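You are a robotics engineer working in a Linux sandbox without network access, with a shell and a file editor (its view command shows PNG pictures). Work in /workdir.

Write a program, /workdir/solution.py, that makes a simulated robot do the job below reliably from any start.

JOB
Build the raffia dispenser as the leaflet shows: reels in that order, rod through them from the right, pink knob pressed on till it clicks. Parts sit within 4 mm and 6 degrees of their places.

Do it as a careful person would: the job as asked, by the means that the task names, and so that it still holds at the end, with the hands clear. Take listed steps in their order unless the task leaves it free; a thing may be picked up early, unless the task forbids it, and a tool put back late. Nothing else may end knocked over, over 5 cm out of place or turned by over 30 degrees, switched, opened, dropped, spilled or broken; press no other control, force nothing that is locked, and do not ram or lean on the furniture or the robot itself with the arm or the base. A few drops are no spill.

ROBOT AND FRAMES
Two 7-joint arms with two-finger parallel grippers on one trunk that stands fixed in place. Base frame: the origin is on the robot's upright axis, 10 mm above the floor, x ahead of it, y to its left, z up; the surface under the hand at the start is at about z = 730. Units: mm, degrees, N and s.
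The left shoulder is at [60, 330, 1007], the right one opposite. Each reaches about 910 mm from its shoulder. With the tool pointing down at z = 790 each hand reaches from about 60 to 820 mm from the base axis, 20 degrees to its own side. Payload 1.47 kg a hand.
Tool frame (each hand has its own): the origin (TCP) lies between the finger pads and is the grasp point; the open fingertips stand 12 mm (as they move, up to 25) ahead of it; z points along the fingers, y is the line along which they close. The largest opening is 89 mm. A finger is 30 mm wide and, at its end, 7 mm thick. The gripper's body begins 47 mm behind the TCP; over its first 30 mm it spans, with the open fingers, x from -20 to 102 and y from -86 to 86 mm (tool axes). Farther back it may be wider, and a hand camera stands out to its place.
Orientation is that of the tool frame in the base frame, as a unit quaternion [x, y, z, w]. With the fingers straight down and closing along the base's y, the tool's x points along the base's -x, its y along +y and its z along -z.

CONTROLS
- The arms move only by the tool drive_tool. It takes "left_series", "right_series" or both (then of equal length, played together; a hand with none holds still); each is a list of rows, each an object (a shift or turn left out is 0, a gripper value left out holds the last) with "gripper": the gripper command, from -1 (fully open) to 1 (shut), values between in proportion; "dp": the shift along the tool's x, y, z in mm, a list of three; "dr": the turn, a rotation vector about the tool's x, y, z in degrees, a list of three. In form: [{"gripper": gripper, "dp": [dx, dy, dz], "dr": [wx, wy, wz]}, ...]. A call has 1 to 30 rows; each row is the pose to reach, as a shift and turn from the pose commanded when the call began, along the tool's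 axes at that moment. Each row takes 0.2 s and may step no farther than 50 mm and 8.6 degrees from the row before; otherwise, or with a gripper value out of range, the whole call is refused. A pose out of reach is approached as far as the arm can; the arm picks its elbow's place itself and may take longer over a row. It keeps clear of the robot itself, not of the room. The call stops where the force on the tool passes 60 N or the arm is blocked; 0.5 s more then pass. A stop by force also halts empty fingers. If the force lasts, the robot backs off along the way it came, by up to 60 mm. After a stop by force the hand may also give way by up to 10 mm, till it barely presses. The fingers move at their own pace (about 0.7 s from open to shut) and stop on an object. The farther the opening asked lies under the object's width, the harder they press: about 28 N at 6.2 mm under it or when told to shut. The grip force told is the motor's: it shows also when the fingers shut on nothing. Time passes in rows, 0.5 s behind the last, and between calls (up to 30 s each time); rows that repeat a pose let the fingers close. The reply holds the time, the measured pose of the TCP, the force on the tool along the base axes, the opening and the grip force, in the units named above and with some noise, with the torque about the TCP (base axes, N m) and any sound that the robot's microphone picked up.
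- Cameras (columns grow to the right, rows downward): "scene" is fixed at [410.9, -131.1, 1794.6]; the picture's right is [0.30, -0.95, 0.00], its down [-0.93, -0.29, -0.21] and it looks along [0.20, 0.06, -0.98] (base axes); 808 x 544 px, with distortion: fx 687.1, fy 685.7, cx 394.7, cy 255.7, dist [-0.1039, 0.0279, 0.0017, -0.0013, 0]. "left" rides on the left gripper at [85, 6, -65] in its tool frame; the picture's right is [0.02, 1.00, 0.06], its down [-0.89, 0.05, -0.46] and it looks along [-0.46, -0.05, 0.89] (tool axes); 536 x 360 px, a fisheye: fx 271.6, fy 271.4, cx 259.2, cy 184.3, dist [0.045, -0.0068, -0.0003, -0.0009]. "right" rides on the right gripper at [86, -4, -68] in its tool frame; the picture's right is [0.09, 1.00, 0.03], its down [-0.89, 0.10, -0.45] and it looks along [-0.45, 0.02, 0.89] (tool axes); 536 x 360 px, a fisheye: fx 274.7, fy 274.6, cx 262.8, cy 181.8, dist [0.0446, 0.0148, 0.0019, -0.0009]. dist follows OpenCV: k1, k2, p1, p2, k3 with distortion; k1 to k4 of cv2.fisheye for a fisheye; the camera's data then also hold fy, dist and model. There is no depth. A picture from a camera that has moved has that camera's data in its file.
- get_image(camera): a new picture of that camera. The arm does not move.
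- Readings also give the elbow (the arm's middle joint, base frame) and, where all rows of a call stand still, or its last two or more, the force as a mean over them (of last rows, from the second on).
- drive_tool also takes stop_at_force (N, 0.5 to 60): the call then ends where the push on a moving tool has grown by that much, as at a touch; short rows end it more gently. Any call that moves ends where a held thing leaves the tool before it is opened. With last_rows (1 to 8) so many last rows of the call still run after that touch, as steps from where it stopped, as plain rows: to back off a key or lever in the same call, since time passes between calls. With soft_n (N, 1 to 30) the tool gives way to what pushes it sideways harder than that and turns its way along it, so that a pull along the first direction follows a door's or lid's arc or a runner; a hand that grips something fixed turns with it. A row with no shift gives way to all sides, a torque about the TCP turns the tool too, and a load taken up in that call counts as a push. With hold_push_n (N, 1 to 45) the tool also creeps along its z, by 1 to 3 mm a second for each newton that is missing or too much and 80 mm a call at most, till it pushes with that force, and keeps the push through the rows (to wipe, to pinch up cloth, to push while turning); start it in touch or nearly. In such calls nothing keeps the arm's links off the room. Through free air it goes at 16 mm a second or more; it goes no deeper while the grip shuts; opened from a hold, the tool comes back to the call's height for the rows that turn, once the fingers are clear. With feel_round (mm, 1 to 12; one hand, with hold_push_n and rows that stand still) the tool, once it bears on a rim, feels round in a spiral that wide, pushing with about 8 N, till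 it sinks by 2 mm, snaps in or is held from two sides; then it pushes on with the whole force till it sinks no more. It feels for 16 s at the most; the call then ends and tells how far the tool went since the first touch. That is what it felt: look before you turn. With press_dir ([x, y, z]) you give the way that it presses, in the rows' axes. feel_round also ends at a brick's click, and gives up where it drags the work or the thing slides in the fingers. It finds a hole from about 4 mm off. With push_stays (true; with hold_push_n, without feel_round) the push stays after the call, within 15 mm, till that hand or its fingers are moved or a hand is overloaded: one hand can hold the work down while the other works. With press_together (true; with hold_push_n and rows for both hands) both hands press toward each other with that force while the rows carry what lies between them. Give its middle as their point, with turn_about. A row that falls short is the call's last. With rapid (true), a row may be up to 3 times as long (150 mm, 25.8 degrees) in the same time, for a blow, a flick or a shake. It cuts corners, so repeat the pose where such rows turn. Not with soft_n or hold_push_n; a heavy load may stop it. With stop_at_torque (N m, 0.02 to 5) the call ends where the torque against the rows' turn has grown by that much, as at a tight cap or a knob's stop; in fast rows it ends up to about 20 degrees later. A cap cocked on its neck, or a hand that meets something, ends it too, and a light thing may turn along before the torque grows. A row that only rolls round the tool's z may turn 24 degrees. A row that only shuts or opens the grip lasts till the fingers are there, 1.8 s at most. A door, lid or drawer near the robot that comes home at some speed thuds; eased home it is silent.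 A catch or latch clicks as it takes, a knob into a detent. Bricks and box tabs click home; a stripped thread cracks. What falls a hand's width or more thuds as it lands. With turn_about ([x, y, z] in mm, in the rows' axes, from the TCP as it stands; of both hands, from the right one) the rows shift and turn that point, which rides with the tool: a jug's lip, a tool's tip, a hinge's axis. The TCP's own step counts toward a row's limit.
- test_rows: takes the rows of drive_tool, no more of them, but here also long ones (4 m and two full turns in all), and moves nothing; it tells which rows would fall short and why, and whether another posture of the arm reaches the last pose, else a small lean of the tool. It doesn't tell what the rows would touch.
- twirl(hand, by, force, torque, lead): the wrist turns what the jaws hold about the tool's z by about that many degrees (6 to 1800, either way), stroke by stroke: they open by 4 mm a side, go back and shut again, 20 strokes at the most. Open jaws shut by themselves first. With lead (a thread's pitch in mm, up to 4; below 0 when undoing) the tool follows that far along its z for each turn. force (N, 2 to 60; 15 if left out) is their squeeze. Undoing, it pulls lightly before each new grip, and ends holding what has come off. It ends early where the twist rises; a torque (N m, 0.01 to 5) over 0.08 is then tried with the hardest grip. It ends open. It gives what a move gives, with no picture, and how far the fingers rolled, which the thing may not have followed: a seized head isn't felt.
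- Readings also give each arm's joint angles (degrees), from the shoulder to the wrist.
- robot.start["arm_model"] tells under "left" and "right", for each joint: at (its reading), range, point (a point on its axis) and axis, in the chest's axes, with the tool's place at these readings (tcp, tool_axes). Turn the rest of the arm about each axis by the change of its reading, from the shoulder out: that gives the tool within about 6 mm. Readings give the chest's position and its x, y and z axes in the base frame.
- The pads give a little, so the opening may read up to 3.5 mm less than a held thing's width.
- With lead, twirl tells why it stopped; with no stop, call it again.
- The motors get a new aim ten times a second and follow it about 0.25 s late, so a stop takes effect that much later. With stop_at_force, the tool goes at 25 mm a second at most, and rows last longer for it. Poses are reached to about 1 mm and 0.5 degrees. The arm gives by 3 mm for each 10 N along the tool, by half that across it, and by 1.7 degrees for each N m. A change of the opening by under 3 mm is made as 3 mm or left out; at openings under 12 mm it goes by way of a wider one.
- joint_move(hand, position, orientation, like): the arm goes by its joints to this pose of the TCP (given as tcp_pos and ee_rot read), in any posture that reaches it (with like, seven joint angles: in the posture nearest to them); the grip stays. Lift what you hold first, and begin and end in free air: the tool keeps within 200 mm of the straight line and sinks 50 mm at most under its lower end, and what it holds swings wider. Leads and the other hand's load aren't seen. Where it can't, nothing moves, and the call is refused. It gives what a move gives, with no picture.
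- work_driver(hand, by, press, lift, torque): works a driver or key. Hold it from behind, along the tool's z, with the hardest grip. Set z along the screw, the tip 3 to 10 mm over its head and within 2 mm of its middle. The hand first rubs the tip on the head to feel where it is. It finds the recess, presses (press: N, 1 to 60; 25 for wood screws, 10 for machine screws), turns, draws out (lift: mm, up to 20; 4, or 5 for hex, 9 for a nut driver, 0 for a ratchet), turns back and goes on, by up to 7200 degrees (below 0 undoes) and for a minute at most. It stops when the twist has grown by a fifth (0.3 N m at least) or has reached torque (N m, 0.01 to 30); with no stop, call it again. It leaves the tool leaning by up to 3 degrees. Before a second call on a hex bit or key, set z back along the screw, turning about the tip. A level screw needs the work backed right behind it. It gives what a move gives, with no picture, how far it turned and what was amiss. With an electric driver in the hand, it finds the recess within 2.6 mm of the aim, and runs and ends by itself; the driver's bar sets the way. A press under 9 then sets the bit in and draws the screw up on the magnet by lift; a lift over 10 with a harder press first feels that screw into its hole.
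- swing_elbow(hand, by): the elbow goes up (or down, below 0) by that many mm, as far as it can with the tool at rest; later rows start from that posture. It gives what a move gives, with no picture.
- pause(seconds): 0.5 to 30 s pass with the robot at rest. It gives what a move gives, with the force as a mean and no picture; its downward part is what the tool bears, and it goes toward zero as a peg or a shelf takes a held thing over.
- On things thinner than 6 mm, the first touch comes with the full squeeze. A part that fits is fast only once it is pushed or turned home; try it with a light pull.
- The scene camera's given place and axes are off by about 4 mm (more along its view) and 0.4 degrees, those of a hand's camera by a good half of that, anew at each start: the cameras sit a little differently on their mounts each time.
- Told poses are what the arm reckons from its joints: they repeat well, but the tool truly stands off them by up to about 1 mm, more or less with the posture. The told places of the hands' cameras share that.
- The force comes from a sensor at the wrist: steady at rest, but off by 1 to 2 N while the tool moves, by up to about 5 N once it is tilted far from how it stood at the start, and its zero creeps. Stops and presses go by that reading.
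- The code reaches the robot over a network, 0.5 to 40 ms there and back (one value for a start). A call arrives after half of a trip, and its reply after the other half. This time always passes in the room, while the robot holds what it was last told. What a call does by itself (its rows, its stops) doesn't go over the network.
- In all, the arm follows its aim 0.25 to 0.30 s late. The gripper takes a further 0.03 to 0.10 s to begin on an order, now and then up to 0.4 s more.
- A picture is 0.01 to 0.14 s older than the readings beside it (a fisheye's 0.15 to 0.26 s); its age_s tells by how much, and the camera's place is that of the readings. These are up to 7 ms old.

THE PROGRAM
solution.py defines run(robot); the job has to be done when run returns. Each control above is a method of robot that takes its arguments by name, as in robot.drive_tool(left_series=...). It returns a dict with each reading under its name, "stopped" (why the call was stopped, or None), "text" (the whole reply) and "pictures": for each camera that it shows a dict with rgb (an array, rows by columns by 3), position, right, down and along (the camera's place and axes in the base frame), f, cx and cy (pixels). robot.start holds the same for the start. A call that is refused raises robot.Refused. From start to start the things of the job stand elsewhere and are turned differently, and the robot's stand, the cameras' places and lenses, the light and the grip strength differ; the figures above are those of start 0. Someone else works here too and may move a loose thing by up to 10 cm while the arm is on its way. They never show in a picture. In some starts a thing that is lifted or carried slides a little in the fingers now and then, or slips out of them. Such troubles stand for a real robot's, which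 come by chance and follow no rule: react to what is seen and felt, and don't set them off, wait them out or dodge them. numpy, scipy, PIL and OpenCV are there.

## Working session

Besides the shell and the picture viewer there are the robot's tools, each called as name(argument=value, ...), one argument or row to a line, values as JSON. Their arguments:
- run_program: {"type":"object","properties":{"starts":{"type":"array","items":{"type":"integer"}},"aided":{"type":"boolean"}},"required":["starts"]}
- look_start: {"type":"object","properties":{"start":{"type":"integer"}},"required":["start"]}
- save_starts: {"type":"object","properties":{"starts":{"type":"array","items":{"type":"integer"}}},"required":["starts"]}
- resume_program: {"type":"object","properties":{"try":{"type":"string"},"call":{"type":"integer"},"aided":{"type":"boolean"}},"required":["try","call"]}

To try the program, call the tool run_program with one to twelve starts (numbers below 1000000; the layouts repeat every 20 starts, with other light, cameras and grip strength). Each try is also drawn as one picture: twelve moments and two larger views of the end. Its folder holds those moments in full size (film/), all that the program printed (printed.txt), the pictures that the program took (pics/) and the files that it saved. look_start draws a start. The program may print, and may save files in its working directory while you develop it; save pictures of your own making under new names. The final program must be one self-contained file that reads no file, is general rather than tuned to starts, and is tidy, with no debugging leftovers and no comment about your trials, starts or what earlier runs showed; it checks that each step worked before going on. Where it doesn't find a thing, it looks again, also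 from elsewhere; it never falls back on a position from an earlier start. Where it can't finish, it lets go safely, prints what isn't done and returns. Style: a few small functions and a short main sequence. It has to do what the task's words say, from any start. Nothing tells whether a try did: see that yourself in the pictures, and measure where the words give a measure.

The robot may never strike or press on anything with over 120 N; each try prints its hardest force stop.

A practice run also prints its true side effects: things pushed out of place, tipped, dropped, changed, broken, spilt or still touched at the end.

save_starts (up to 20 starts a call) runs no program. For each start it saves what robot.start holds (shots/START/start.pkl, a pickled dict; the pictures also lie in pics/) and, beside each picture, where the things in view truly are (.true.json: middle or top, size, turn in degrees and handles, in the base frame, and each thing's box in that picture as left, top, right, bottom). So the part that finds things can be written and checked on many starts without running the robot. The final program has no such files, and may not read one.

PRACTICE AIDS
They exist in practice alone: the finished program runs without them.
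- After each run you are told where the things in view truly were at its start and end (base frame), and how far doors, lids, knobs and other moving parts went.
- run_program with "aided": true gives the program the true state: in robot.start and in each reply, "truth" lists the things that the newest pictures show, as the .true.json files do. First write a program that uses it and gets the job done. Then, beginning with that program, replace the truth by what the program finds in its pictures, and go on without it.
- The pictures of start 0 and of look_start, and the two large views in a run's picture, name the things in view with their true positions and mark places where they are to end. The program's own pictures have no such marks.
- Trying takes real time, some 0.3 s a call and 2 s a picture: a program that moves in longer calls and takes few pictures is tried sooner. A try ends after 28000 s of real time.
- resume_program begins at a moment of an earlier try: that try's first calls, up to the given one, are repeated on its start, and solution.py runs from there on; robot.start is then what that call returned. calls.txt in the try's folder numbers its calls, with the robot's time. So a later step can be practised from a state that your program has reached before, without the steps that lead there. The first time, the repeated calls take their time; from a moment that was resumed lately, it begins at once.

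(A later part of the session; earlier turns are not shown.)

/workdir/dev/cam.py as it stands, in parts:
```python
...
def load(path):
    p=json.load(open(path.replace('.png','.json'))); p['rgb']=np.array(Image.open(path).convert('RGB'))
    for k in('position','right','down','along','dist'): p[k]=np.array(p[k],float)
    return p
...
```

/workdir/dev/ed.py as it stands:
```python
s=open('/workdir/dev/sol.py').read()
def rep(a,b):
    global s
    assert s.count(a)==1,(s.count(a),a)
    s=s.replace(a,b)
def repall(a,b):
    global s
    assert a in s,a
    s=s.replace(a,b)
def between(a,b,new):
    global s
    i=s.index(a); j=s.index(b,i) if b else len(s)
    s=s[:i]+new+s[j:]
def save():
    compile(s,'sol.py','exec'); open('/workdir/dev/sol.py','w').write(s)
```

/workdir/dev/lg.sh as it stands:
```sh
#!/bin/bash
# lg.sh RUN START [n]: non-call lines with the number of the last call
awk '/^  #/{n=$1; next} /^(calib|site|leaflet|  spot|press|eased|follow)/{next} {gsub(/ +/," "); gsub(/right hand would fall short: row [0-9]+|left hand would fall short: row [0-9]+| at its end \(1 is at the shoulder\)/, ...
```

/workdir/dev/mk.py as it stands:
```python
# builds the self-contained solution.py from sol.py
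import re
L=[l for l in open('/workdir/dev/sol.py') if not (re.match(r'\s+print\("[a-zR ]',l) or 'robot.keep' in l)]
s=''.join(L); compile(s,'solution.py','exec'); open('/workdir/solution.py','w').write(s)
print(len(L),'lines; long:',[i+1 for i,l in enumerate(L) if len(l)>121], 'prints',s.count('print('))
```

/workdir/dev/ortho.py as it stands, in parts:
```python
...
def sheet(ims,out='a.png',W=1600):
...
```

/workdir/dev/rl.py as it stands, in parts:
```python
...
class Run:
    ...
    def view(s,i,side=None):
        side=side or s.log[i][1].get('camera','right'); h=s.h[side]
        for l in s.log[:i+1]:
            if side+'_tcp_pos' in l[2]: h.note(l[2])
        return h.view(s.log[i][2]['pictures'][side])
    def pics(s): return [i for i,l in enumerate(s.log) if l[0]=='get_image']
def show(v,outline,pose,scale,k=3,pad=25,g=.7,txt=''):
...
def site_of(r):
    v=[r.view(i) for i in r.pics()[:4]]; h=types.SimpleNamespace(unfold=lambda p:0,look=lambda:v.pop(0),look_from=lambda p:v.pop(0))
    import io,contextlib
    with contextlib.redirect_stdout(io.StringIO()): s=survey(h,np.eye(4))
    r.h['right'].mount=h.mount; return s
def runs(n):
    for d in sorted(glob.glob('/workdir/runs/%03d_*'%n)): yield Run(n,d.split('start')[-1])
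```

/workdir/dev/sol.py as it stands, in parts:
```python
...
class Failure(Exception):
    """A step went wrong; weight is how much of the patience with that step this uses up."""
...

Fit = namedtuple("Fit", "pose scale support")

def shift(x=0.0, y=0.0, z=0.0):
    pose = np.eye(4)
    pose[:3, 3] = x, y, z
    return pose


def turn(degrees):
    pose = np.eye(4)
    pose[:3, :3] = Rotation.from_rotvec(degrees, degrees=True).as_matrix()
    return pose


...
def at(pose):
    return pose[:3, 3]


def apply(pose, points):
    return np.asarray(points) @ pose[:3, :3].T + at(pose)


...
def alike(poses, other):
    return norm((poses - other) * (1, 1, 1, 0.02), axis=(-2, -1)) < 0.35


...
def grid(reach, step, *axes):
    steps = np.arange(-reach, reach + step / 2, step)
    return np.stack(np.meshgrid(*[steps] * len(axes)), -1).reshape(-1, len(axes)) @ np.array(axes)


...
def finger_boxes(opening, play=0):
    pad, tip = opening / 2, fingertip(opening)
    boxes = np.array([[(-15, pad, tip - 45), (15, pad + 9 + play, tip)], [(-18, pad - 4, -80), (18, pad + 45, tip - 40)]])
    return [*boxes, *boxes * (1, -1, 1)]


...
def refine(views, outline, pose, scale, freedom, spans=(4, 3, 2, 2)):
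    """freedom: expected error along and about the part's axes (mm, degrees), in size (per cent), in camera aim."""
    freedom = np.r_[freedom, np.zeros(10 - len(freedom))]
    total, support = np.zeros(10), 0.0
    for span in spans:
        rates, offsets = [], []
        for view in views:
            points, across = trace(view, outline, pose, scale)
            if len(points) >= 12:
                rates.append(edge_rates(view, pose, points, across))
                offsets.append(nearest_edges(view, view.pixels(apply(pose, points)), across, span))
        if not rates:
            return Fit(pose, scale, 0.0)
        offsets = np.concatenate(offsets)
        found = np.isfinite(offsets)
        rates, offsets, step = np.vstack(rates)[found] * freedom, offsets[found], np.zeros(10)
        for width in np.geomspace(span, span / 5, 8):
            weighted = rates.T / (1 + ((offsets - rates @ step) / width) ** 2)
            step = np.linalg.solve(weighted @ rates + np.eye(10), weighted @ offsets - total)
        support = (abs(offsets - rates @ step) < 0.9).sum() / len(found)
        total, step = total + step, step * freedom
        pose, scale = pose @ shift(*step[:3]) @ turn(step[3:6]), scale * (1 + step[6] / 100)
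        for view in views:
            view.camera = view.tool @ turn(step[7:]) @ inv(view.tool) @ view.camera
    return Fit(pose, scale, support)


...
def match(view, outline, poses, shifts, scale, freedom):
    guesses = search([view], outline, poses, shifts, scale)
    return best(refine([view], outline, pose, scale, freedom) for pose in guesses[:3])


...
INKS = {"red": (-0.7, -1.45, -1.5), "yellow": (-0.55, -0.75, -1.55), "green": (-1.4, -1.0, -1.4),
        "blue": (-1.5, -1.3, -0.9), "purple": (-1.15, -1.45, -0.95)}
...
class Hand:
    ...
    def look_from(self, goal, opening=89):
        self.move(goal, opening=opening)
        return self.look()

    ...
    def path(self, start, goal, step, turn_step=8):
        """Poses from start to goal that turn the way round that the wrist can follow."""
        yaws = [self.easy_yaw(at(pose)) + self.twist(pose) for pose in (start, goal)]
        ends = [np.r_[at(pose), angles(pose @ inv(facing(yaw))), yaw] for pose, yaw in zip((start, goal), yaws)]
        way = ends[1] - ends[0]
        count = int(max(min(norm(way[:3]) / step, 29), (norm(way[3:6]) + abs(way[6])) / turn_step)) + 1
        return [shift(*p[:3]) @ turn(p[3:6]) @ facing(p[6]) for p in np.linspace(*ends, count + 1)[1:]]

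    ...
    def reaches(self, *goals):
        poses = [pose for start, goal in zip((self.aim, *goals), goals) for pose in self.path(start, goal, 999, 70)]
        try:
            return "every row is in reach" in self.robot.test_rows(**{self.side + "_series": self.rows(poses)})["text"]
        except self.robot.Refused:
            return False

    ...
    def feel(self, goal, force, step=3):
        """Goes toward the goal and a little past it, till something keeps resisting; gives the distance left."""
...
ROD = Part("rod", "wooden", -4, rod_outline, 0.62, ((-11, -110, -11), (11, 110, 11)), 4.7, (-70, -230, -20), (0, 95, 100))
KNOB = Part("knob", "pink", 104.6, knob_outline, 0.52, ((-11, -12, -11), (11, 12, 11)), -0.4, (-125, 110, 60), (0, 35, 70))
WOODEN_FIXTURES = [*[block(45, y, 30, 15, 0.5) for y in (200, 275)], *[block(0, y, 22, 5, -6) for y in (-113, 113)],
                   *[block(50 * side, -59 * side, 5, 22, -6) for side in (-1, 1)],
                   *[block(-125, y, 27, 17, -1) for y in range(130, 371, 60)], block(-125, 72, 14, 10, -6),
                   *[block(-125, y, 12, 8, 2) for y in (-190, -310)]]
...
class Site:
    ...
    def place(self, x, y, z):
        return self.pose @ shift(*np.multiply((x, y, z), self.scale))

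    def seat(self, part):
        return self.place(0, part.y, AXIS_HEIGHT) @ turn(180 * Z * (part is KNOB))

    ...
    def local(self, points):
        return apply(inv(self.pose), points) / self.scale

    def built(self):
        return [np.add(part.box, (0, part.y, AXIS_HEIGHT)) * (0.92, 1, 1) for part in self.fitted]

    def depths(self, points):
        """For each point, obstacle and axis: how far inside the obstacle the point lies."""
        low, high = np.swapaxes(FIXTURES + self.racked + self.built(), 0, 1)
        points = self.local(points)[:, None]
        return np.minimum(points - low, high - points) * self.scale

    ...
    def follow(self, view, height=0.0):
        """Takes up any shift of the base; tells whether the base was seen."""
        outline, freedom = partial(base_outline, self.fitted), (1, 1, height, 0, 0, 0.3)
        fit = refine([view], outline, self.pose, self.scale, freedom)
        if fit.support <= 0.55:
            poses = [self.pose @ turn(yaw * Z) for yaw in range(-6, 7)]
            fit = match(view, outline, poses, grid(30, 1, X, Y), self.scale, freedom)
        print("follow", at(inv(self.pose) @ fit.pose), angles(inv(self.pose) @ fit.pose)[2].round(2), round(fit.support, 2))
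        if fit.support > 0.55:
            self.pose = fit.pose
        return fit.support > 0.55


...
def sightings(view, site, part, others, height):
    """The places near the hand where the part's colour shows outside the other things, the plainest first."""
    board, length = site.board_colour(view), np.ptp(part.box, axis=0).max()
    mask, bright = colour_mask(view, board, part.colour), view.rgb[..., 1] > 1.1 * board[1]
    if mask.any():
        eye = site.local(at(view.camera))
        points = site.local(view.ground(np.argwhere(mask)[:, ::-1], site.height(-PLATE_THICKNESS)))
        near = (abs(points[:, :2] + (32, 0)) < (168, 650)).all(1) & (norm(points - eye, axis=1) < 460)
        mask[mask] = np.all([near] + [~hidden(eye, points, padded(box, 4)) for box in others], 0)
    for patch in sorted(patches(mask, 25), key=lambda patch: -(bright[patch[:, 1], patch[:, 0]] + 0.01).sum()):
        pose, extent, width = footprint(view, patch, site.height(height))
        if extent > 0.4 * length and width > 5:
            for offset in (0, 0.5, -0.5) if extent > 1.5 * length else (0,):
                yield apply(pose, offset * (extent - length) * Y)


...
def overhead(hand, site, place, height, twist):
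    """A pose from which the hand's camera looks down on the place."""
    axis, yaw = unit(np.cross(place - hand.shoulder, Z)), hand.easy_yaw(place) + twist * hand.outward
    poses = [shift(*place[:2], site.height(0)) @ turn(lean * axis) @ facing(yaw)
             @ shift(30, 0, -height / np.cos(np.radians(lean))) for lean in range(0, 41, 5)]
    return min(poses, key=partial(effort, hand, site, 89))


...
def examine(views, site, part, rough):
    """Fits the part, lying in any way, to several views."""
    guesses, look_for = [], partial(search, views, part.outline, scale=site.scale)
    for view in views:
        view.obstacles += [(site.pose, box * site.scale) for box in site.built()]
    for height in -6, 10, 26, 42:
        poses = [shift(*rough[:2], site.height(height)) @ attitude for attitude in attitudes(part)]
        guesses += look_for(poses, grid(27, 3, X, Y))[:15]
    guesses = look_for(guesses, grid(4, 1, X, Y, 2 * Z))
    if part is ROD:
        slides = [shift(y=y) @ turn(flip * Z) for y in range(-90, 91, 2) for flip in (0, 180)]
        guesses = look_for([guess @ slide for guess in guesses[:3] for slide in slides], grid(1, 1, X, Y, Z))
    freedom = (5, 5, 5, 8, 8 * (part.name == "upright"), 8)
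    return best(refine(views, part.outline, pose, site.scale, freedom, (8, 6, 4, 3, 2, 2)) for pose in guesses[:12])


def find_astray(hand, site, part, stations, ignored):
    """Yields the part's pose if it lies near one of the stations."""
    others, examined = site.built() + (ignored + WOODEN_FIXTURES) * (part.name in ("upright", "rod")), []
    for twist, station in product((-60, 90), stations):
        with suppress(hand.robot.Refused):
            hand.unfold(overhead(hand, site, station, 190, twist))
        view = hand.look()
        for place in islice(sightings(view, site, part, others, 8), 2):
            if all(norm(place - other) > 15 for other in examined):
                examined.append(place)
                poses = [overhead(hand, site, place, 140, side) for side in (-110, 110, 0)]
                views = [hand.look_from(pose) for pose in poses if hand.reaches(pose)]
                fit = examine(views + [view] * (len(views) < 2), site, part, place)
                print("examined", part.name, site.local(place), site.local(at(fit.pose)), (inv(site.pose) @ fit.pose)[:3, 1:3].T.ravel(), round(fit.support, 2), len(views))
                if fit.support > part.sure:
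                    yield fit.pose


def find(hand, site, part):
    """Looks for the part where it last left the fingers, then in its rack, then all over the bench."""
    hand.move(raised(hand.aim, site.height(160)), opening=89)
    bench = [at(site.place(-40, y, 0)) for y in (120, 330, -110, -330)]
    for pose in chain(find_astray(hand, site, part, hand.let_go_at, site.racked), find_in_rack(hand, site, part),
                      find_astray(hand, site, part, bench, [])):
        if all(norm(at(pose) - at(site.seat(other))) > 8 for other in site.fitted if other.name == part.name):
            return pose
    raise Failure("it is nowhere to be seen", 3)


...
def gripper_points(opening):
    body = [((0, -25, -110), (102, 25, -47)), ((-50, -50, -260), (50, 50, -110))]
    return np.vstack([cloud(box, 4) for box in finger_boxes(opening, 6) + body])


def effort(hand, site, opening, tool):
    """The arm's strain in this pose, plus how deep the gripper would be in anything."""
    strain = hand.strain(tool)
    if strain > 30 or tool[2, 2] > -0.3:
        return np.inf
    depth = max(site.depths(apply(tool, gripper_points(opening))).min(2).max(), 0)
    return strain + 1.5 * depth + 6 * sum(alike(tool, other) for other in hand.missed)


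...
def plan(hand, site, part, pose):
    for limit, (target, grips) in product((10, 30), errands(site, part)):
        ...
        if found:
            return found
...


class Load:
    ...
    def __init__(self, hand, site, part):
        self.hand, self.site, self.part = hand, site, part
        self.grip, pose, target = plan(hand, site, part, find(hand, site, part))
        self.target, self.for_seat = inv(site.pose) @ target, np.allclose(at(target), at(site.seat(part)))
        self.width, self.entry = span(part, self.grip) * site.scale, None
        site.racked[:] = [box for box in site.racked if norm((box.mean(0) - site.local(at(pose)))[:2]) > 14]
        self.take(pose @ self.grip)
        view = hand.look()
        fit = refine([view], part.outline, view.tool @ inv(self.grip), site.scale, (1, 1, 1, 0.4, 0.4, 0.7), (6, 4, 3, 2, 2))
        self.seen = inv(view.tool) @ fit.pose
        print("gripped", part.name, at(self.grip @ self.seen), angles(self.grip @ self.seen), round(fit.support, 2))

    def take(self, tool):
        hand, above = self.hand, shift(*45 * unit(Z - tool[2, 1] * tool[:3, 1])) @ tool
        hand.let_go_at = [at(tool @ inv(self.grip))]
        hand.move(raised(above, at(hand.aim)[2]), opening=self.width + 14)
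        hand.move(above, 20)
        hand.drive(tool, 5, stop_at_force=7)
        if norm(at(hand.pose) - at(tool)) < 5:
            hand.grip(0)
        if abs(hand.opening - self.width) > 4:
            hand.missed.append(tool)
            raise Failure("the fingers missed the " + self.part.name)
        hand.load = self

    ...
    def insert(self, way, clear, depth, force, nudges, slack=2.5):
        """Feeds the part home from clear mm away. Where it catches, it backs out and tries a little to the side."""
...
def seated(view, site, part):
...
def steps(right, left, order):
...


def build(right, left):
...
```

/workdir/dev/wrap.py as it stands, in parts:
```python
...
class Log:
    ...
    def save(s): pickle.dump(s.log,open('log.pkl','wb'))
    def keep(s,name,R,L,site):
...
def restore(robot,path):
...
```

run_program(
  starts=[94,96,97,104],
)

```text
start 94: the program ran to its end; ended at 1067 s after 853 calls; force stops 0; side effects: none; picture: runs/018_start94/film.png
truly, at the start (base frame, mm): dispenser upright middle [488.0, 67.0, 791.0], turned 177.0 degrees; dispenser upright middle [491.0, 138.0, 791.0], turned 177.0 degrees; red raffia reel middle [327.0, 122.0, 780.0], turned -178.0 degrees; yellow raffia reel middle [322.0, 7.0, 780.0], turned 23.0 degrees; green raffia reel middle [332.0, 237.0, 780.0], turned -178.0 degrees; blue raffia reel middle [325.0, 64.0, 780.0], turned 89.0 degrees; purple raffia reel middle [330.0, 179.0, 780.0], turned -178.0 degrees; dispenser rod middle [305.0, -369.0, 770.0], turned -23.0 degrees; end knob middle [319.0, -49.0, 766.0], turned -94.0 degrees; dispenser base middle [436.0, -123.0, 769.0], turned -93.0 degrees; raffia dispenser project board middle [398.0, -121.0, 755.0],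 turned -93.0 degrees; yellow t-shirt middle [564.0, 428.0, 778.0], its own corners (two of the hem, then the upper outer ends) [[503.0, 406.0, 744.0], [555.0, 451.0, 744.0], [669.0, 413.0, 744.0], [586.0, 388.0, 744.0]], the middle of its top edge [578.0, 406.0, 819.0], 17% lying open; raffia dispenser leaflet middle [704.0, -202.0, 875.0], turned -89.0 degrees
truly, at the end (base frame, mm): dispenser upright middle [434.0, -203.0, 791.0], turned 177.0 degrees; dispenser upright middle [449.0, -40.0, 798.0], turned 179.0 degrees; red raffia reel middle [445.0, -63.0, 800.0], turned 2.0 degrees; yellow raffia reel middle [442.0, -92.0, 799.0], turned 166.0 degrees; green raffia reel middle [440.0, -122.0, 797.0], turned 161.0 degrees; blue raffia reel middle [437.0, -151.0, 796.0], turned 0.0 degrees; purple raffia reel middle [436.0, -179.0, 796.0], turned 179.0 degrees; dispenser rod middle [440.0, -142.0, 798.0], turned -176.0 degrees; end knob middle [411.0, 148.0, 762.0], turned -2.0 degrees; dispenser base middle [438.0, -121.0, 769.0], turned -93.0 degrees; raffia dispenser project board middle [398.0, -121.0, 755.0], turned -93.0 degrees; raffia dispenser leaflet middle [704.0, -202.0, 875.0], turned -89.0 degrees; yellow t-shirt middle [564.0, 428.0, 778.0], its own corners (two of the hem, then the upper outer ends) [[503.0, 406.0, 744.0], [555.0, 451.0, 744.0], [669.0, 413.0, 744.0], [586.0, 388.0, 744.0]], the middle of its top edge [578.0, 406.0, 819.0], 17% lying open
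The dispenser is not finished: the pink knob could not be fitted: the right hand did not get where it should

start 96: the program ran to its end; ended at 708 s after 574 calls; force stops 0; side effects: none; picture: runs/018_start96/film.png
truly, at the start (base frame, mm): dispenser upright middle [509.0, -38.0, 780.0], turned -175.0 degrees; dispenser upright middle [503.0, 37.0, 780.0], turned -175.0 degrees; red raffia reel middle [336.0, -2.0, 769.0], turned -172.0 degrees; yellow raffia reel middle [346.0, -122.0, 769.0], turned -173.0 degrees; green raffia reel middle [326.0, 117.0, 769.0], turned -170.0 degrees; blue raffia reel middle [341.0, -62.0, 769.0], turned -94.0 degrees; purple raffia reel middle [331.0, 57.0, 769.0], turned -172.0 degrees; dispenser rod middle [379.0, -512.0, 759.0], turned -54.0 degrees; end knob middle [351.0, -179.0, 754.0], turned -84.0 degrees; dispenser base middle [481.0, -240.0, 758.0], turned -85.0 degrees; raffia dispenser project board middle [441.0, -244.0, 743.0], turned -85.0 degrees; yellow t-shirt middle [535.0, 323.0, 765.0], its own corners (two of the hem, then the upper outer ends) [[477.0, 293.0, 731.0], [524.0, 344.0, 731.0], [641.0, 321.0, 731.0], [562.0, 285.0, 731.0]], the middle of its top edge [552.0, 302.0, 807.0], 17% lying open; raffia dispenser leaflet middle [756.0, -206.0, 863.0], turned -84.0 degrees
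truly, at the end (base frame, mm): dispenser upright middle [491.0, -342.0, 781.0], turned -175.0 degrees; dispenser upright middle [483.0, -176.0, 788.0], turned -172.0 degrees; red raffia reel middle [483.0, -198.0, 789.0], turned 93.0 degrees; yellow raffia reel middle [484.0, -228.0, 788.0], turned 93.0 degrees; green raffia reel middle [486.0, -259.0, 786.0], turned 78.0 degrees; blue raffia reel middle [487.0, -289.0, 785.0], turned 94.0 degrees; purple raffia reel middle [489.0, -318.0, 785.0], turned -177.0 degrees; dispenser rod middle [487.0, -261.0, 789.0], turned -9.0 degrees; end knob middle [472.0, -156.0, 766.0], turned -177.0 degrees; dispenser base middle [484.0, -258.0, 758.0], turned -85.0 degrees; raffia dispenser project board middle [443.0, -260.0, 743.0], turned -85.0 degrees; raffia dispenser leaflet middle [756.0, -206.0, 863.0], turned -84.0 degrees; yellow t-shirt middle [535.0, 323.0, 765.0], its own corners (two of the hem, then the upper outer ends) [[477.0, 293.0, 731.0], [524.0, 344.0, 731.0], [641.0, 321.0, 731.0], [562.0, 285.0, 731.0]], the middle of its top edge [552.0, 302.0, 807.0], 17% lying open
The dispenser is not finished: the pink knob could not be fitted: it is nowhere to be seen

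start 97: the program ran to its end; ended at 1097 s after 888 calls; force stops 0; side effects: none; picture: runs/018_start97/film.png
truly, at the start (base frame, mm): dispenser upright middle [689.0, 13.0, 788.0], turned 173.0 degrees; dispenser upright middle [698.0, 87.0, 788.0], turned 173.0 degrees; red raffia reel middle [528.0, 82.0, 777.0], turned -178.0 degrees; yellow raffia reel middle [514.0, -35.0, 777.0], turned -178.0 degrees; green raffia reel middle [543.0, 200.0, 777.0], turned -178.0 degrees; blue raffia reel middle [521.0, 23.0, 777.0], turned -178.0 degrees; purple raffia reel middle [535.0, 141.0, 777.0], turned -178.0 degrees; dispenser rod middle [468.0, -421.0, 767.0], turned -90.0 degrees; end knob middle [508.0, -92.0, 762.0], turned -97.0 degrees; raffia dispenser project board middle [582.0, -173.0, 751.0], turned -97.0 degrees; dispenser base middle [621.0, -178.0, 765.0], turned -97.0 degrees
truly, at the end (base frame, mm): dispenser upright middle [637.0, -105.0, 800.0], turned 172.0 degrees; dispenser upright middle [613.0, -273.0, 788.0], turned 173.0 degrees; red raffia reel middle [633.0, -131.0, 799.0], turned 47.0 degrees; yellow raffia reel middle [629.0, -161.0, 797.0], turned 165.0 degrees; green raffia reel middle [624.0, -191.0, 795.0], turned 168.0 degrees; blue raffia reel middle [619.0, -220.0, 794.0], turned 151.0 degrees; purple raffia reel middle [616.0, -248.0, 793.0], turned -7.0 degrees; dispenser rod middle [623.0, -198.0, 798.0], turned -169.0 degrees; end knob middle [899.0, 303.0, 749.0], turned 80.0 degrees; dispenser base middle [623.0, -189.0, 765.0], turned -97.0 degrees; raffia dispenser project board middle [582.0, -184.0, 751.0], turned -97.0 degrees; raffia dispenser leaflet middle [837.0, -291.0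, 871.0], turned -97.0 degrees; yellow t-shirt middle [789.0, 363.0, 773.0], its own corners (two of the hem, then the upper outer ends) [[726.0, 345.0, 740.0], [782.0, 386.0, 739.0], [893.0, 340.0, 739.0], [808.0, 321.0, 739.0]], the middle of its top edge [802.0, 339.0, 814.0], 17% lying open
The dispenser is not finished: the pink knob could not be fitted: it is nowhere to be seen

start 104: the program ran to its end; ended at 1191 s after 939 calls; force stops 0; side effects: none; picture: runs/018_start104/film.png
truly, at the start (base frame, mm): dispenser upright middle [525.0, 116.0, 790.0], turned -176.0 degrees; dispenser upright middle [520.0, 186.0, 790.0], turned -176.0 degrees; red raffia reel middle [363.0, 152.0, 779.0], turned -126.0 degrees; yellow raffia reel middle [371.0, 41.0, 779.0], turned -127.0 degrees; green raffia reel middle [356.0, 264.0, 779.0], turned -125.0 degrees; blue raffia reel middle [367.0, 96.0, 779.0], turned -127.0 degrees; purple raffia reel middle [360.0, 208.0, 779.0], turned -126.0 degrees; dispenser rod middle [396.0, -325.0, 770.0], turned -80.0 degrees; end knob middle [375.0, -13.0, 765.0], turned -86.0 degrees; dispenser base middle [495.0, -72.0, 769.0], turned -86.0 degrees; raffia dispenser project board middle [458.0, -75.0, 755.0], turned -86.0 degrees; raffia dispenser leaflet middle [787.0, -136.0, 876.0], turned -74.0 degrees; yellow t-shirt middle [562.0, 490.0, 778.0], its own corners (two of the hem, then the upper outer ends) [[503.0, 461.0, 744.0], [551.0, 511.0, 744.0], [668.0, 486.0, 744.0], [588.0, 452.0, 744.0]], the middle of its top edge [579.0, 469.0, 820.0], 17% lying open
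truly, at the end (base frame, mm): dispenser upright middle [488.0, -2.0, 806.0], turned -175.0 degrees; dispenser upright middle [497.0, -152.0, 799.0], turned -176.0 degrees; red raffia reel middle [488.0, -18.0, 810.0], turned -91.0 degrees; yellow raffia reel middle [489.0, -43.0, 809.0], turned -86.0 degrees; green raffia reel middle [491.0, -69.0, 808.0], turned -85.0 degrees; blue raffia reel middle [493.0, -101.0, 804.0], turned 33.0 degrees; purple raffia reel middle [494.0, -128.0, 803.0], turned 31.0 degrees; dispenser rod middle [492.0, -81.0, 808.0], turned -168.0 degrees; end knob middle [436.0, 184.0, 762.0], turned 4.0 degrees; dispenser base middle [496.0, -71.0, 769.0], turned -86.0 degrees; raffia dispenser project board middle [458.0, -74.0, 755.0], turned -86.0 degrees; raffia dispenser leaflet middle [787.0, -136.0, 876.0], turned -74.0 degrees; yellow t-shirt middle [562.0, 490.0, 778.0], its own corners (two of the hem, then the upper outer ends) [[503.0, 461.0, 744.0], [551.0, 511.0, 744.0], [668.0, 486.0, 744.0], [588.0, 452.0, 744.0]], the middle of its top edge [579.0, 469.0, 820.0], 17% lying open
The dispenser is not finished: the pink knob could not be fitted: the right hand did not get where it should
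```

```bash
cd /workdir; diff dev/sol.py solution.py | grep '^<' | cut -c1-90
```

```text
<             print("calibrated", self.side, fit.support)
<         print("follow", at(inv(self.pose) @ fit.pose), angles(inv(self.pose) @ fit.pose)
<     print("site", at(fit.pose), angles(fit.pose), fit.scale, fit.support)
<         print("leaflet", [(round(float(m), 2), "".join(c[0] for c in o)) for m, o in sor
<         print("  spot", part.name, site.local(at(fit.pose)), round(fit.support, 2))
<             print("close", part.name, site.local(at(fit.pose)), angles(inv(site.pose) @ 
<                 print("examined", part.name, site.local(place), site.local(at(fit.pose))
<             print("plan", grip, ways, costs[[0, 1], ways, grip], [(round(np.degrees(np.a
<         print("gripped", part.name, at(self.grip @ self.seen), angles(self.grip @ self.s
<         print("held", part.name, choice, np.array([f.support for f in fits]), at(inv(pos
<             print("insert", self.part.name, nudge, round(short, 1))
<     print("check", part.name, at(inv(seat) @ fit.pose), angles(inv(seat) @ fit.pose), ro
<         print("press", np.array([hand.force @ along for hand in hands]), *[at(hand.pose)
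<     print("eased", np.array([hand.force @ along for hand in hands]), *[at(hand.pose) - h
<     print("touch", hand.feel(tool, force, 2))
<             print("RETRY", part.name, failure)
<         right.robot.keep(str(len(site.fitted)), right, left, site)
```

View /workdir/runs/018_start96/film.png

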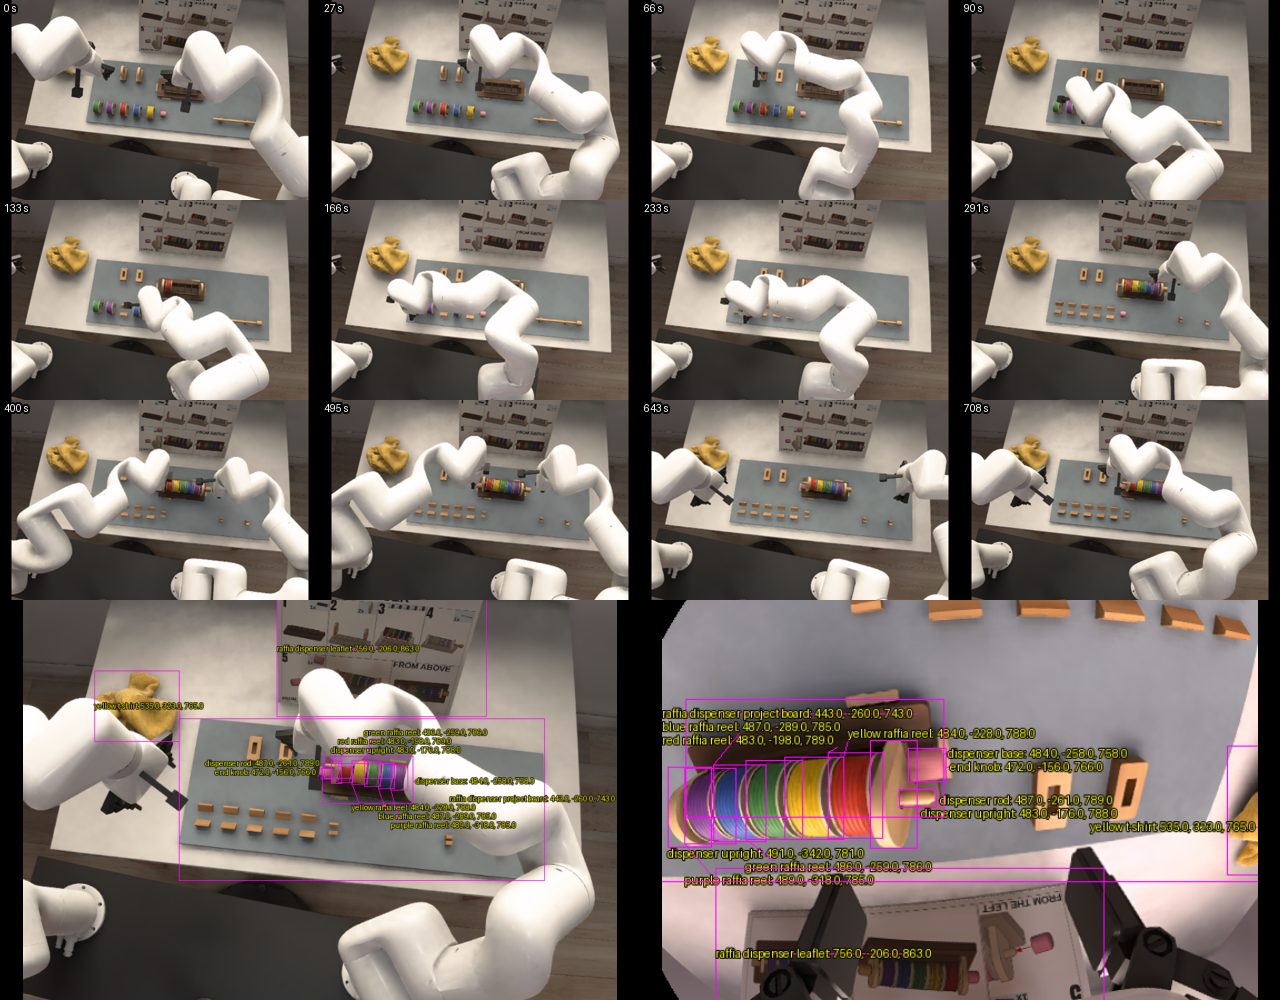

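```bash
cd /workdir/dev; cat > e.py <<'EOF'
from ed import *
rep('''    print("touch", hand.feel(tool, force, 2))
''','''    short = hand.feel(tool, force, 2)
    print("touch", short)
''')
save()
EOF
python e.py
cat > drop_wrapper.py <<'EOF'
import sys,os,pickle,traceback,time; sys.path.insert(0,'/workdir/dev')
import sol
from sol import *
from wrap import Log,restore
KINDS=KINDS_; STOP=STOP_; TIMES=TIMES_; RESUME='RESUME_'
class Dropper:
    """practice only: lets each part fall at random moments"""
    def __init__(s,r):
        s._r=r; s.start=r.start; s.Refused=r.Refused; s.rng=np.random.default_rng(); s.due=[]; s.hand=None
    def __getattr__(s,n): return getattr(s._r,n)
    def drive_tool(s,**k):
        h=s.hand; key=h and h.side+'_series'
        if s.due and h.load and list(k)[0]==key and len([x for x in k if 'series' in x])==1:
            rows=k[key]
            if s.due[0]<len(rows):
                n=int(s.due.pop(0)); rows=[dict(rows[min(i,len(rows)-1)]) for i in range(min(n+4,27))]; n=min(n,len(rows)-2)
                rows[n]['gripper']=1-2*(h.opening+12)/89; rows[-1]['gripper']=1-2*(h.opening+30)/89
                r=dict(s._r.drive_tool(**{key:rows+[rows[-1]]*3})); r['text']+='\nleft the tool; commanded pose'; return r
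            s.due[0]-=len(rows)
        return s._r.drive_tool(**k)
def run(robot):
    D=Dropper(robot); robot=Log(D); out=sys.stdout; sys.stdout=open('out.txt','w',buffering=1); fit=sol.fit_part; astray=sol.find; ex=sol.examine
    def fit_part(step,hands,site,part):
        if len(site.fitted)>=STOP: raise Failure('(stop)')
        D.hand=hands[-1]; D.due=list(D.rng.uniform(2,{'rod':24,'knob':34}.get(part.name,20),TIMES)) if part.name in KINDS else []
        fit(step,hands,site,part)
    def find(*a):
        try: return astray(*a)
        except Failure as e:
            if 'nowhere' in str(e): raise SystemError(e)
            raise
    def examine(views,site,part,rough):
        f=ex(views,site,part,rough); T=[t for t in robot.last.get('truth',[]) if part.name in t['name'] and (part.name!='reel' or part.colour in t['name'])]
        c=at(f.pose@shift(z=-6.3*(part.name=='upright')))
        if T: t=min(T,key=lambda t:norm(t['centre']-c)); print('truth',site.local(t['centre']).round(),'tilt',t['tilt'],'err',(c-t['centre']).round(1))
        return f
    sol.fit_part=fit_part; sol.find=find; sol.examine=examine
    try:
        if RESUME:
            R,L,site=restore(robot,'/workdir/runs/'+RESUME)
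            for step,hands,part in list(steps(R,L,list(INKS)))[len(site.fitted):]:
                robot.keep(str(len(site.fitted)),R,L,site); fit_part(step,hands,site,part)
            print('snapped',L.snapped,file=out)
        else: sol.build(Hand(robot,"right"),Hand(robot,"left"))
    except (Failure,SystemError) as e: print('FAIL',e,file=out)
    except Exception: print(traceback.format_exc()[-400:],file=out)
    finally: robot.save(); sys.stdout.close(); sys.stdout=out
    print(*[l for l in open('out.txt') if l.startswith('RETRY') and ('slipped' not in l or not KINDS)],end='')
EOF
cat > use.sh <<'EOF'
#!/bin/bash
# use.sh "upright reel" STOP [TIMES] [run_start/n.pkl]
sed "s/KINDS_/'$1'.split()/; s/STOP_/$2/; s/TIMES_/${3:-1}/; s#RESUME_#$4#" /workdir/dev/drop_wrapper.py > /workdir/solution.py
EOF
./use.sh "rod knob" 9 3 015_start15/7.pkl; grep -E "KEEP [78]" ../runs/015_start15/out.txt ../runs/015_start0/out.txt; n=$(grep "KEEP 7" ../runs/015_start15/out.txt | cut -d' ' -f3); grep -E "^ *($((n-1))|$n|$((n+1)))[ .:]" ../runs/015_start15/calls.txt | cut -c1-80
```

```text
../runs/015_start15/out.txt:KEEP 7 192
../runs/015_start15/out.txt:KEEP 8 415
../runs/015_start0/out.txt:KEEP 7 192
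../runs/015_start0/out.txt:KEEP 8 218
191 255.0 s pause
192 255.0 s get_image
193 257.5 s drive_tool
```

resume_program(
  try="015_start15",
  call=192,
  aided=true,
)

```text
start 15: the program ran to its end; ended at 749 s after 228 calls; force stops 0; side effects: none; picture: runs/019_start15/film.png
truly, at the start (base frame, mm): dispenser upright middle [517.0, -119.0, 781.0], turned 174.0 degrees; dispenser upright middle [523.0, -50.0, 781.0], turned 174.0 degrees; red raffia reel middle [364.0, -57.0, 771.0], turned -109.0 degrees; yellow raffia reel middle [353.0, -169.0, 771.0], turned 180.0 degrees; green raffia reel middle [374.0, 54.0, 771.0], turned -99.0 degrees; blue raffia reel middle [358.0, -113.0, 771.0], turned 179.0 degrees; purple raffia reel middle [369.0, -2.0, 771.0], turned 178.0 degrees; dispenser rod middle [318.0, -532.0, 761.0], turned -16.0 degrees; end knob middle [348.0, -222.0, 757.0], turned -94.0 degrees; dispenser base middle [457.0, -300.0, 760.0], turned -96.0 degrees; raffia dispenser project board middle [420.0, -297.0, 747.0], turned -96.0 degrees; raffia dispenser leaflet middle [734.0, -382.0, 867.0], turned -91.0 degrees; yellow t-shirt middle [614.0, 244.0, 769.0], its own corners (two of the hem, then the upper outer ends) [[552.0, 225.0, 736.0], [607.0, 267.0, 736.0], [718.0, 222.0, 736.0], [635.0, 202.0, 735.0]], the middle of its top edge [628.0, 220.0, 811.0], 17% lying open
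truly, at the end (base frame, mm): dispenser upright middle [469.0, -174.0, 781.0], turned 175.0 degrees; dispenser upright middle [455.0, -333.0, 781.0], turned 175.0 degrees; red raffia reel middle [467.0, -197.0, 786.0], turned 105.0 degrees; yellow raffia reel middle [464.0, -225.0, 786.0], turned -5.0 degrees; green raffia reel middle [462.0, -254.0, 786.0], turned 108.0 degrees; blue raffia reel middle [460.0, -282.0, 786.0], turned 112.0 degrees; purple raffia reel middle [457.0, -310.0, 786.0], turned 166.0 degrees; dispenser rod middle [458.0, -301.0, 785.0], turned -7.0 degrees; end knob middle [351.0, -178.0, 757.0], turned -158.0 degrees; yellow t-shirt middle [614.0, 244.0, 769.0], its own corners (two of the hem, then the upper outer ends) [[552.0, 225.0, 736.0], [607.0, 267.0, 736.0], [718.0, 222.0, 736.0], [635.0, 202.0, 735.0]], the middle of its top edge [628.0, 220.0, 811.0], 17% lying open; dispenser base middle [462.0, -254.0, 760.0], turned -95.0 degrees; raffia dispenser project board middle [424.0, -252.0, 747.0], turned -95.0 degrees; raffia dispenser leaflet middle [734.0, -382.0, 867.0], turned -91.0 degrees
FAIL it is nowhere to be seen
RETRY rod the right hand did not get where it should
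```

```bash
cd /workdir; dev/lg.sh 19 15 400 | cut -c1-125; echo; dev/lg.sh 15 15 400 | awk '/KEEP 7/{p=1} /KEEP 8/{exit} p' | grep -v "held rod" | cut -c1-100 | head -20
```

```text
 KEEP 7 2
#9 close rod [-123.35 -263.65 4.31] [0. 0. 0.13] 0.96
#9 plan 0 [0 0] [2.97 0. ] [(0, 105), (0, 65)]
#17 gripped rod [-0.54 0.19 -0.72] [-0.08 -0. 0.51] 0.85
#20 RETRY rod the part slipped out of the fingers
#26 check rod [ 0.65 -3.89 -0.11] [-0.06 -0. -0.14] 0.41
#43 truth [ -54. -250. -6.] tilt 92 err [-0.6 -0.3 -1.1]
#43 examined rod [ -48.98 -238.65 8. ] [ -54.85 -250.34 -7.56] [-0.09 1. -0.03 -0. 0.03 1. ] 0.91 3
#43 plan 0 [0 0] [0.5 0. ] [(2, 102), (0, 64)]
#51 gripped rod [-0.1 -0.33 -0.49] [ 0.05 -0. 0.27] 0.94
#56 held rod 2 [0.65 0.69 0.9 ] [ -0. -0.49 -11.95] [-7.03 0.04 0.02]
#58 RETRY rod the part slipped out of the fingers
#81 truth [ 3. -161. 1.] tilt 87 err [ 2.3 23.4 -0.1]
#81 examined rod [ 2.51 -182.83 8. ] [ 2.47 -135.53 1.09] [-0.01 -1. -0.05 -0. -0.05 1. ] 0.94 3
#81 plan 0 [5 0] [22.71 0. ] [(18, -126), (0, 64)]
#85 RETRY rod the right hand did not get where it should
#109 truth [ 3. -161. 1.] tilt 87 err [-0.4 0.2 -1.1]
#109 examined rod [ 1.87 -180.76 8. ] [ 2.07 -160.74 -0.02] [ 0.01 1. 0.04 -0. -0.04 1. ] 0.91 3
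#109 plan 0 [0 0] [1.37 0. ] [(3, 84), (0, 64)]
#117 gripped rod [ 0.47 0.83 -1.28] [ 0.13 0. -0.07] 0.9
#123 held rod 0 [0.9 0.88 0.9 ] [-0.04 0.05 -0.1 ] [ 0. -0. 0.01]
#125 RETRY rod the part slipped out of the fingers
#148 truth [ 1. -210. -6.] tilt 92 err [-0.4 -0.2 -1.5]
#148 examined rod [ 3.69 -209.71 8. ] [ 0.6 -209.91 -7.99] [-0. 1. -0.03 0. 0.03 1. ] 0.91 3
#148 plan 0 [0 0] [0.88 0. ] [(2, 90), (0, 64)]
#156 gripped rod [ 1.19 -0.42 -0.48] [ 0.04 0. -0.48] 0.85
#161 held rod 0 [0.89 0.93 0.9 ] [-0.1 -0.02 -0.07] [ 0.01 -0. 0.03]
#163 insert rod [0. 0. 0.] -1.7
#197 truth [ 1. -2. 30.] tilt 91 err [161.8 549.9 -40. ]
#197 examined rod [ 62.87 559.15 8. ] [114.5 604.06 -12.8 ] [-0.68 -0.72 0.15 0.1 0.11 0.99] 0.31 3
#216 truth [ 1. -2. 30.] tilt 91 err [ -90.9 -527. -52.1]
#216 examined rod [ 76.81 -543.28 8. ] [ -38.22 -575.85 -25.88] [ 1. 0.01 -0. 0. 0. 1. ] 0.4 3

#192 KEEP 7 192
#198 close rod [-123.53 -263.6 4.36] [0. 0. 0.21] 0.94
#198 plan 3 [4 4] [0.07 0.07] [(0, 105), (0, 65)]
#206 gripped rod [-0.84 -0.59 -3.95] [-2.24 0. 0.68] 0.82
#214 insert rod [0. 0. 0.] 178.6
#220 insert rod [0. 0. 3.] 178.1
#226 insert rod [-0. -0. -3.] 180.0
#231 insert rod [0. 0. 6.] -1.8
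#236 check rod [-0.29 1.44 -0.04] [ 0.01 0. -0.11] 0.5
#252 examined rod [-231.15 34.96 4.7 ] [-271.4 64.4 0.29] [-0.05 0.99 0.1 0.01 -0.1 1. ] 0.48 3
#268 examined rod [-246.44 70.99 4.7 ] [-283.33 100.07 -0.63] [ 0.02 -1. -0.04 0. -0.04 1. ] 0.53 3
#285 examined rod [ 79.65 535.47 4.7 ] [ 66.77 568.95 2.78] [-0.63 -0.77 -0.07 -0.04 -0.05 1. ] 0.24
#298 examined rod [-262.67 205.23 4.7 ] [-284.66 228.39 -3.8 ] [-0.05 0.99 0.09 0.01 -0.09 1. ] 0.5 
#314 examined rod [-232.96 -12.61 4.7 ] [-271.21 -11.85 1.36] [-0.04 0.99 0.1 0.01 -0.1 1. ] 0.43 3
#330 examined rod [-189.2 -407.5 4.7] [-146.37 -427.26 -15.05] [ 1. 0. -0. 0. 0. 1.] 0.48 3
#343 examined rod [-240.81 -325.55 4.7 ] [-199.51 -335.23 -15.9 ] [-0.01 1. 0. -0. -0. 1. ] 0.61 3
#356 examined rod [-137.59 -489.44 4.7 ] [-114.55 -451.18 20.51] [ 1. -0.02 0.04 -0.04 0. 1. ] 0.33 
#368  test  (row 4: joint 7; short by 10.0 mm and 47.0 degrees; another posture of the arm re
#377 examined rod [-238.89 397.13 4.7 ] [-260.45 431.4 52.59] [-0. -0.99 -0.12 -0. -0.12 0.99] 0.52 
#393 examined rod [-256.82 -273.29 4.7 ] [-259.23 -234.32 -21.63] [ 0.02 -1. -0.05 0. -0.05 1. ] 0.4
```

```bash
cd /workdir/dev; grep -B1 -h "check rod" ../runs/015_start{15,0}/out.txt | cut -c1-100; cat > t15.py <<'EOF'
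from rl import *
ims=[]
for k,i in (15,236),(15,415),(0,218):
    r=Run(15,k); site_of(r); site=pickle.load(open(r.dir+'/8.pkl','rb'))[6]; site.fitted=site.fitted[:7]; v=r.view(i); site.follow(v); seated(v,site,ROD)
    fit = match(v, ROD.outline, [site.seat(ROD)], grid(6, 0.5, Y), site.scale, (1, 1, 1, 1, 0, 1))
    ims.append(show(v,rod_outline,fit.pose,fit.scale,2,40))
sheet(ims,W=1620)
EOF
python t15.py
```

```text
follow [-0.42  1.56  0.  ] 0.05 0.92
check rod [-0.29  1.44 -0.04] [ 0.01  0.   -0.11] 0.5
--
follow [-0.07  0.2   0.  ] -0.0 0.87
check rod [-0.25  1.5   0.  ] [-0.07 -0.   -0.09] 0.53
--
follow [-0.63  0.66  0.  ] 0.15 0.81
check rod [-0.46 -0.36 -0.02] [ 0.03  0.   -0.04] 0.75
follow [ 0.06 -0.19  0.  ] 0.01 0.92
check rod [ 0.03 -4.99 -0.1 ] [ 0.21  0.   -0.21] 0.91
follow [-0.  0.  0.] 0.0 0.87
check rod [ 0.12 -5.01 -0.05] [ 0.11  0.   -0.23] 0.88
follow [-0.02  0.01  0.  ] 0.02 0.81
check rod [-0.17 -0.46 -0.06] [ 0.08  0.   -0.19] 0.75
```

View /workdir/dev/a.png

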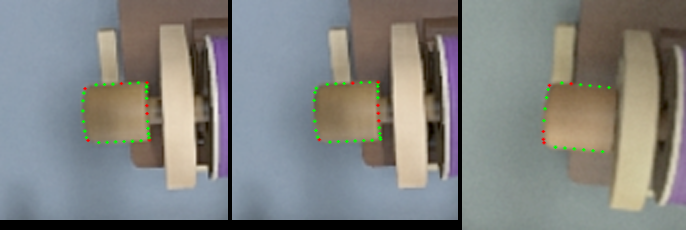

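```bash
cd /workdir/dev; cat > e.py <<'EOF'
from ed import *
rep('Fit = namedtuple("Fit", "pose scale support")','Fit = namedtuple("Fit", "pose scale support count")')
rep('return Fit(pose, scale, 0.0)','return Fit(pose, scale, 0.0, 0)')
rep('return Fit(pose, scale, support)','return Fit(pose, scale, support, len(found))')
rep('total, support = np.zeros(10), 0.0','total = np.zeros(10)')
between('''    guesses = look_for(guesses, grid(4''','def find_astray','''    guesses = look_for(guesses, grid(4, 1, X, Y, 2 * Z))[:12]
    if part is ROD:
        lines = [guess @ turn(flip * Z) for guess in guesses[:3] for flip in (0, 180)] + [site.seat(ROD) @ shift(y=-90)]
        guesses = [look_for([pose @ shift(y=y) for y in range(-90, 91, 2)], grid(1, 1, X, Y, Z))[0] for pose in lines]
    freedom = (5, 5, 5, 8, 8 * (part.name == "upright"), 8)
    fits = [refine(views, part.outline, pose, site.scale, freedom, (8, 6, 4, 3, 2, 2)) for pose in guesses]
    return max(fits, key=lambda fit: fit.support ** 3 * fit.count)


''')
rep('if extent > 0.4 * length and width > 5:','if extent > min(0.4 * length, 20) and width > 5:')
rep('''    others, examined = site.built() + (ignored + WOODEN_FIXTURES) * (part.name in ("upright", "rod")), []''',
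    '''    others, examined = site.built() + ignored + WOODEN_FIXTURES if part.name in ("upright", "rod") else [], []''')
rep('''    depth = max(site.depths(apply(tool, gripper_points(opening))).min(2).max(), 0)
    return strain + 1.5 * depth + 6 * sum(alike(tool, other) for other in hand.missed)''','''    clash = max((site.depths(apply(tool, gripper_points(opening))) * (3, 3, 1.5)).min(2).max(), 0)
    return strain + clash + 6 * sum(alike(tool, other) for other in hand.missed) if clash < 9 else np.inf''')
rep('finger_boxes(opening, 6)','finger_boxes(opening, 4.5)')
rep('opening=self.width + 14)','opening=self.width + 11)')
rep('''        self.grip, pose, target = plan(hand, site, part, find(hand, site, part))
''','''        pose = find(hand, site, part)
        site.racked[:] = [box for box in site.racked if norm((box.mean(0) - site.local(at(pose)))[:2]) > 18]
        self.grip, pose, target = plan(hand, site, part, pose)
''')
rep('''        site.racked[:] = [box for box in site.racked if norm((box.mean(0) - site.local(at(pose)))[:2]) > 14]
''','')
save()
EOF
python e.py; cat > t17.py <<'EOF'
from rl import *
for r in chain(runs(12)):
    L=open(r.dir+'/out.txt').read().split('KEEP')[1:]
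    if len(L)<9: continue
    site=site_of(r); o=[]
    for i in r.pics()[-3:]:
        v=r.view(i); o.append(' '.join('(%d,%d)'%tuple(site.local(p)[:2]) for p in sightings(v,site,KNOB,[],20)))
    print(r.dir[-2:],' | '.join(o))
r=Run.__new__(Run); r0=Run(15,15); site_of(r0); r.h=r0.h; r.log=[l for l in pickle.load(open('../runs/019_start15/log.pkl','rb')) if not isinstance(l[2],str)]
site=pickle.load(open(r0.dir+'/7.pkl','rb'))[6]
for n,p in (81,(2.5,-183,8)),:
    V=[r.view(i) for i in r.pics() if i<=n][-3:]; f=examine(V,site,ROD,at(site.place(*p))); print(site.local(at(f.pose)),f.pose[:3,1],f[2:])
EOF
python t17.py
```

```text
22 (-15,214) | (-29,206) | (-15,215)
25 (0,0) (-1,29) (0,-27) | (-23,-64) | (7,105) (-20,-81) (-21,-73) (-18,-88)
26 (-4,4) (-4,32) (-4,-22) |  | (6,105)
28 (2,3) (0,27) (5,-20) |  | (7,103)
29 (4,3) (4,31) (4,-24) |  | (7,106) (27,52)
33 (0,0) (0,29) (0,-28) |  | (6,106)
35 (-4,1) (-6,28) (-2,-24) |  | (6,106)
36 (4,4) (4,33) (4,-25) | (-18,-68) (-24,-61) (-13,-74) | (7,105)
37 (11,0) (4,11) (17,-10) (24,34) (8,35) (-1,37) | (-8,-64) (-15,-63) (-1,-64) (28,-62) | (14,107)
38 (8,5) (7,32) (8,-21) |  | (7,105)
[   1.66 -159.97   -0.1 ] [0.11 0.99 0.05] (np.float64(0.9281767955801105), 362)
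```

```bash
cd /workdir/dev; cat > e.py <<'EOF'
from ed import *
between('        for place in islice(sightings(','def find(hand','''        places = sightings(view, site, part, others, 8)
        for place in islice((place for place in places if all(norm(place - other) > 30 for other in examined)), 2):
            examined.append(place)
            poses = [overhead(hand, site, place, 140, side) for side in (-110, 110, 0)]
            views = [hand.look_from(pose) for pose in poses if hand.reaches(pose)]
            fit = examine(views + [view] * (len(views) < 2), site, part, place)
            print("examined", part.name, site.local(place), site.local(at(fit.pose)), (inv(site.pose) @ fit.pose)[:3, 1:3].T.ravel(), round(fit.support, 2), len(views))
            if fit.support > part.sure:
                yield fit.pose


''')
rep('grid(30, 1, X, Y), self.scale, freedom)','grid(45, 1.25, X, Y), self.scale, freedom)')
save()
EOF
python e.py; grep -c "for place in islice((" sol.py; ./use.sh "knob" 9 4 015_start0/8.pkl
```

```text
1
```

resume_program(
  try="015_start0",
  call=218,
  aided=true,
)

```text
start 0: the program ran to its end; ended at 672 s after 250 calls; force stops 0; side effects: none; picture: runs/020_start0/film.png
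truly, at the start (base frame, mm): dispenser upright middle [727.0, 13.0, 778.0], turned 176.0 degrees; dispenser upright middle [732.0, 84.0, 778.0], turned 176.0 degrees; red raffia reel middle [570.0, 72.0, 767.0], turned -175.0 degrees; yellow raffia reel middle [562.0, -42.0, 767.0], turned -175.0 degrees; green raffia reel middle [578.0, 185.0, 767.0], turned -174.0 degrees; blue raffia reel middle [566.0, 15.0, 767.0], turned -175.0 degrees; purple raffia reel middle [574.0, 129.0, 767.0], turned -174.0 degrees; dispenser rod middle [535.0, -413.0, 758.0], turned -87.0 degrees; end knob middle [558.0, -96.0, 753.0], turned -94.0 degrees; raffia dispenser project board middle [633.0, -170.0, 743.0], turned -94.0 degrees; dispenser base middle [671.0, -173.0, 756.0], turned -94.0 degrees
truly, at the end (base frame, mm): dispenser upright middle [679.0, -90.0, 778.0], turned 176.0 degrees; dispenser upright middle [666.0, -253.0, 778.0], turned 175.0 degrees; red raffia reel middle [677.0, -114.0, 782.0], turned 176.0 degrees; yellow raffia reel middle [675.0, -143.0, 782.0], turned -5.0 degrees; green raffia reel middle [673.0, -172.0, 782.0], turned -5.0 degrees; blue raffia reel middle [670.0, -200.0, 782.0], turned -5.0 degrees; purple raffia reel middle [668.0, -230.0, 782.0], turned -5.0 degrees; dispenser rod middle [672.0, -176.0, 782.0], turned 175.0 degrees; end knob middle [680.0, -73.0, 782.0], turned -5.0 degrees; dispenser base middle [673.0, -172.0, 756.0], turned -95.0 degrees; raffia dispenser project board middle [634.0, -170.0, 743.0], turned -94.0 degrees; raffia dispenser leaflet middle [929.0, -189.0, 863.0], turned -92.0 degrees; yellow t-shirt middle [814.0, 374.0, 765.0], its own corners (two of the hem, then the upper outer ends) [[753.0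, 354.0, 732.0], [807.0, 397.0, 732.0], [919.0, 356.0, 732.0], [836.0, 333.0, 731.0]], the middle of its top edge [828.0, 351.0, 807.0], 17% lying open
snapped True
```

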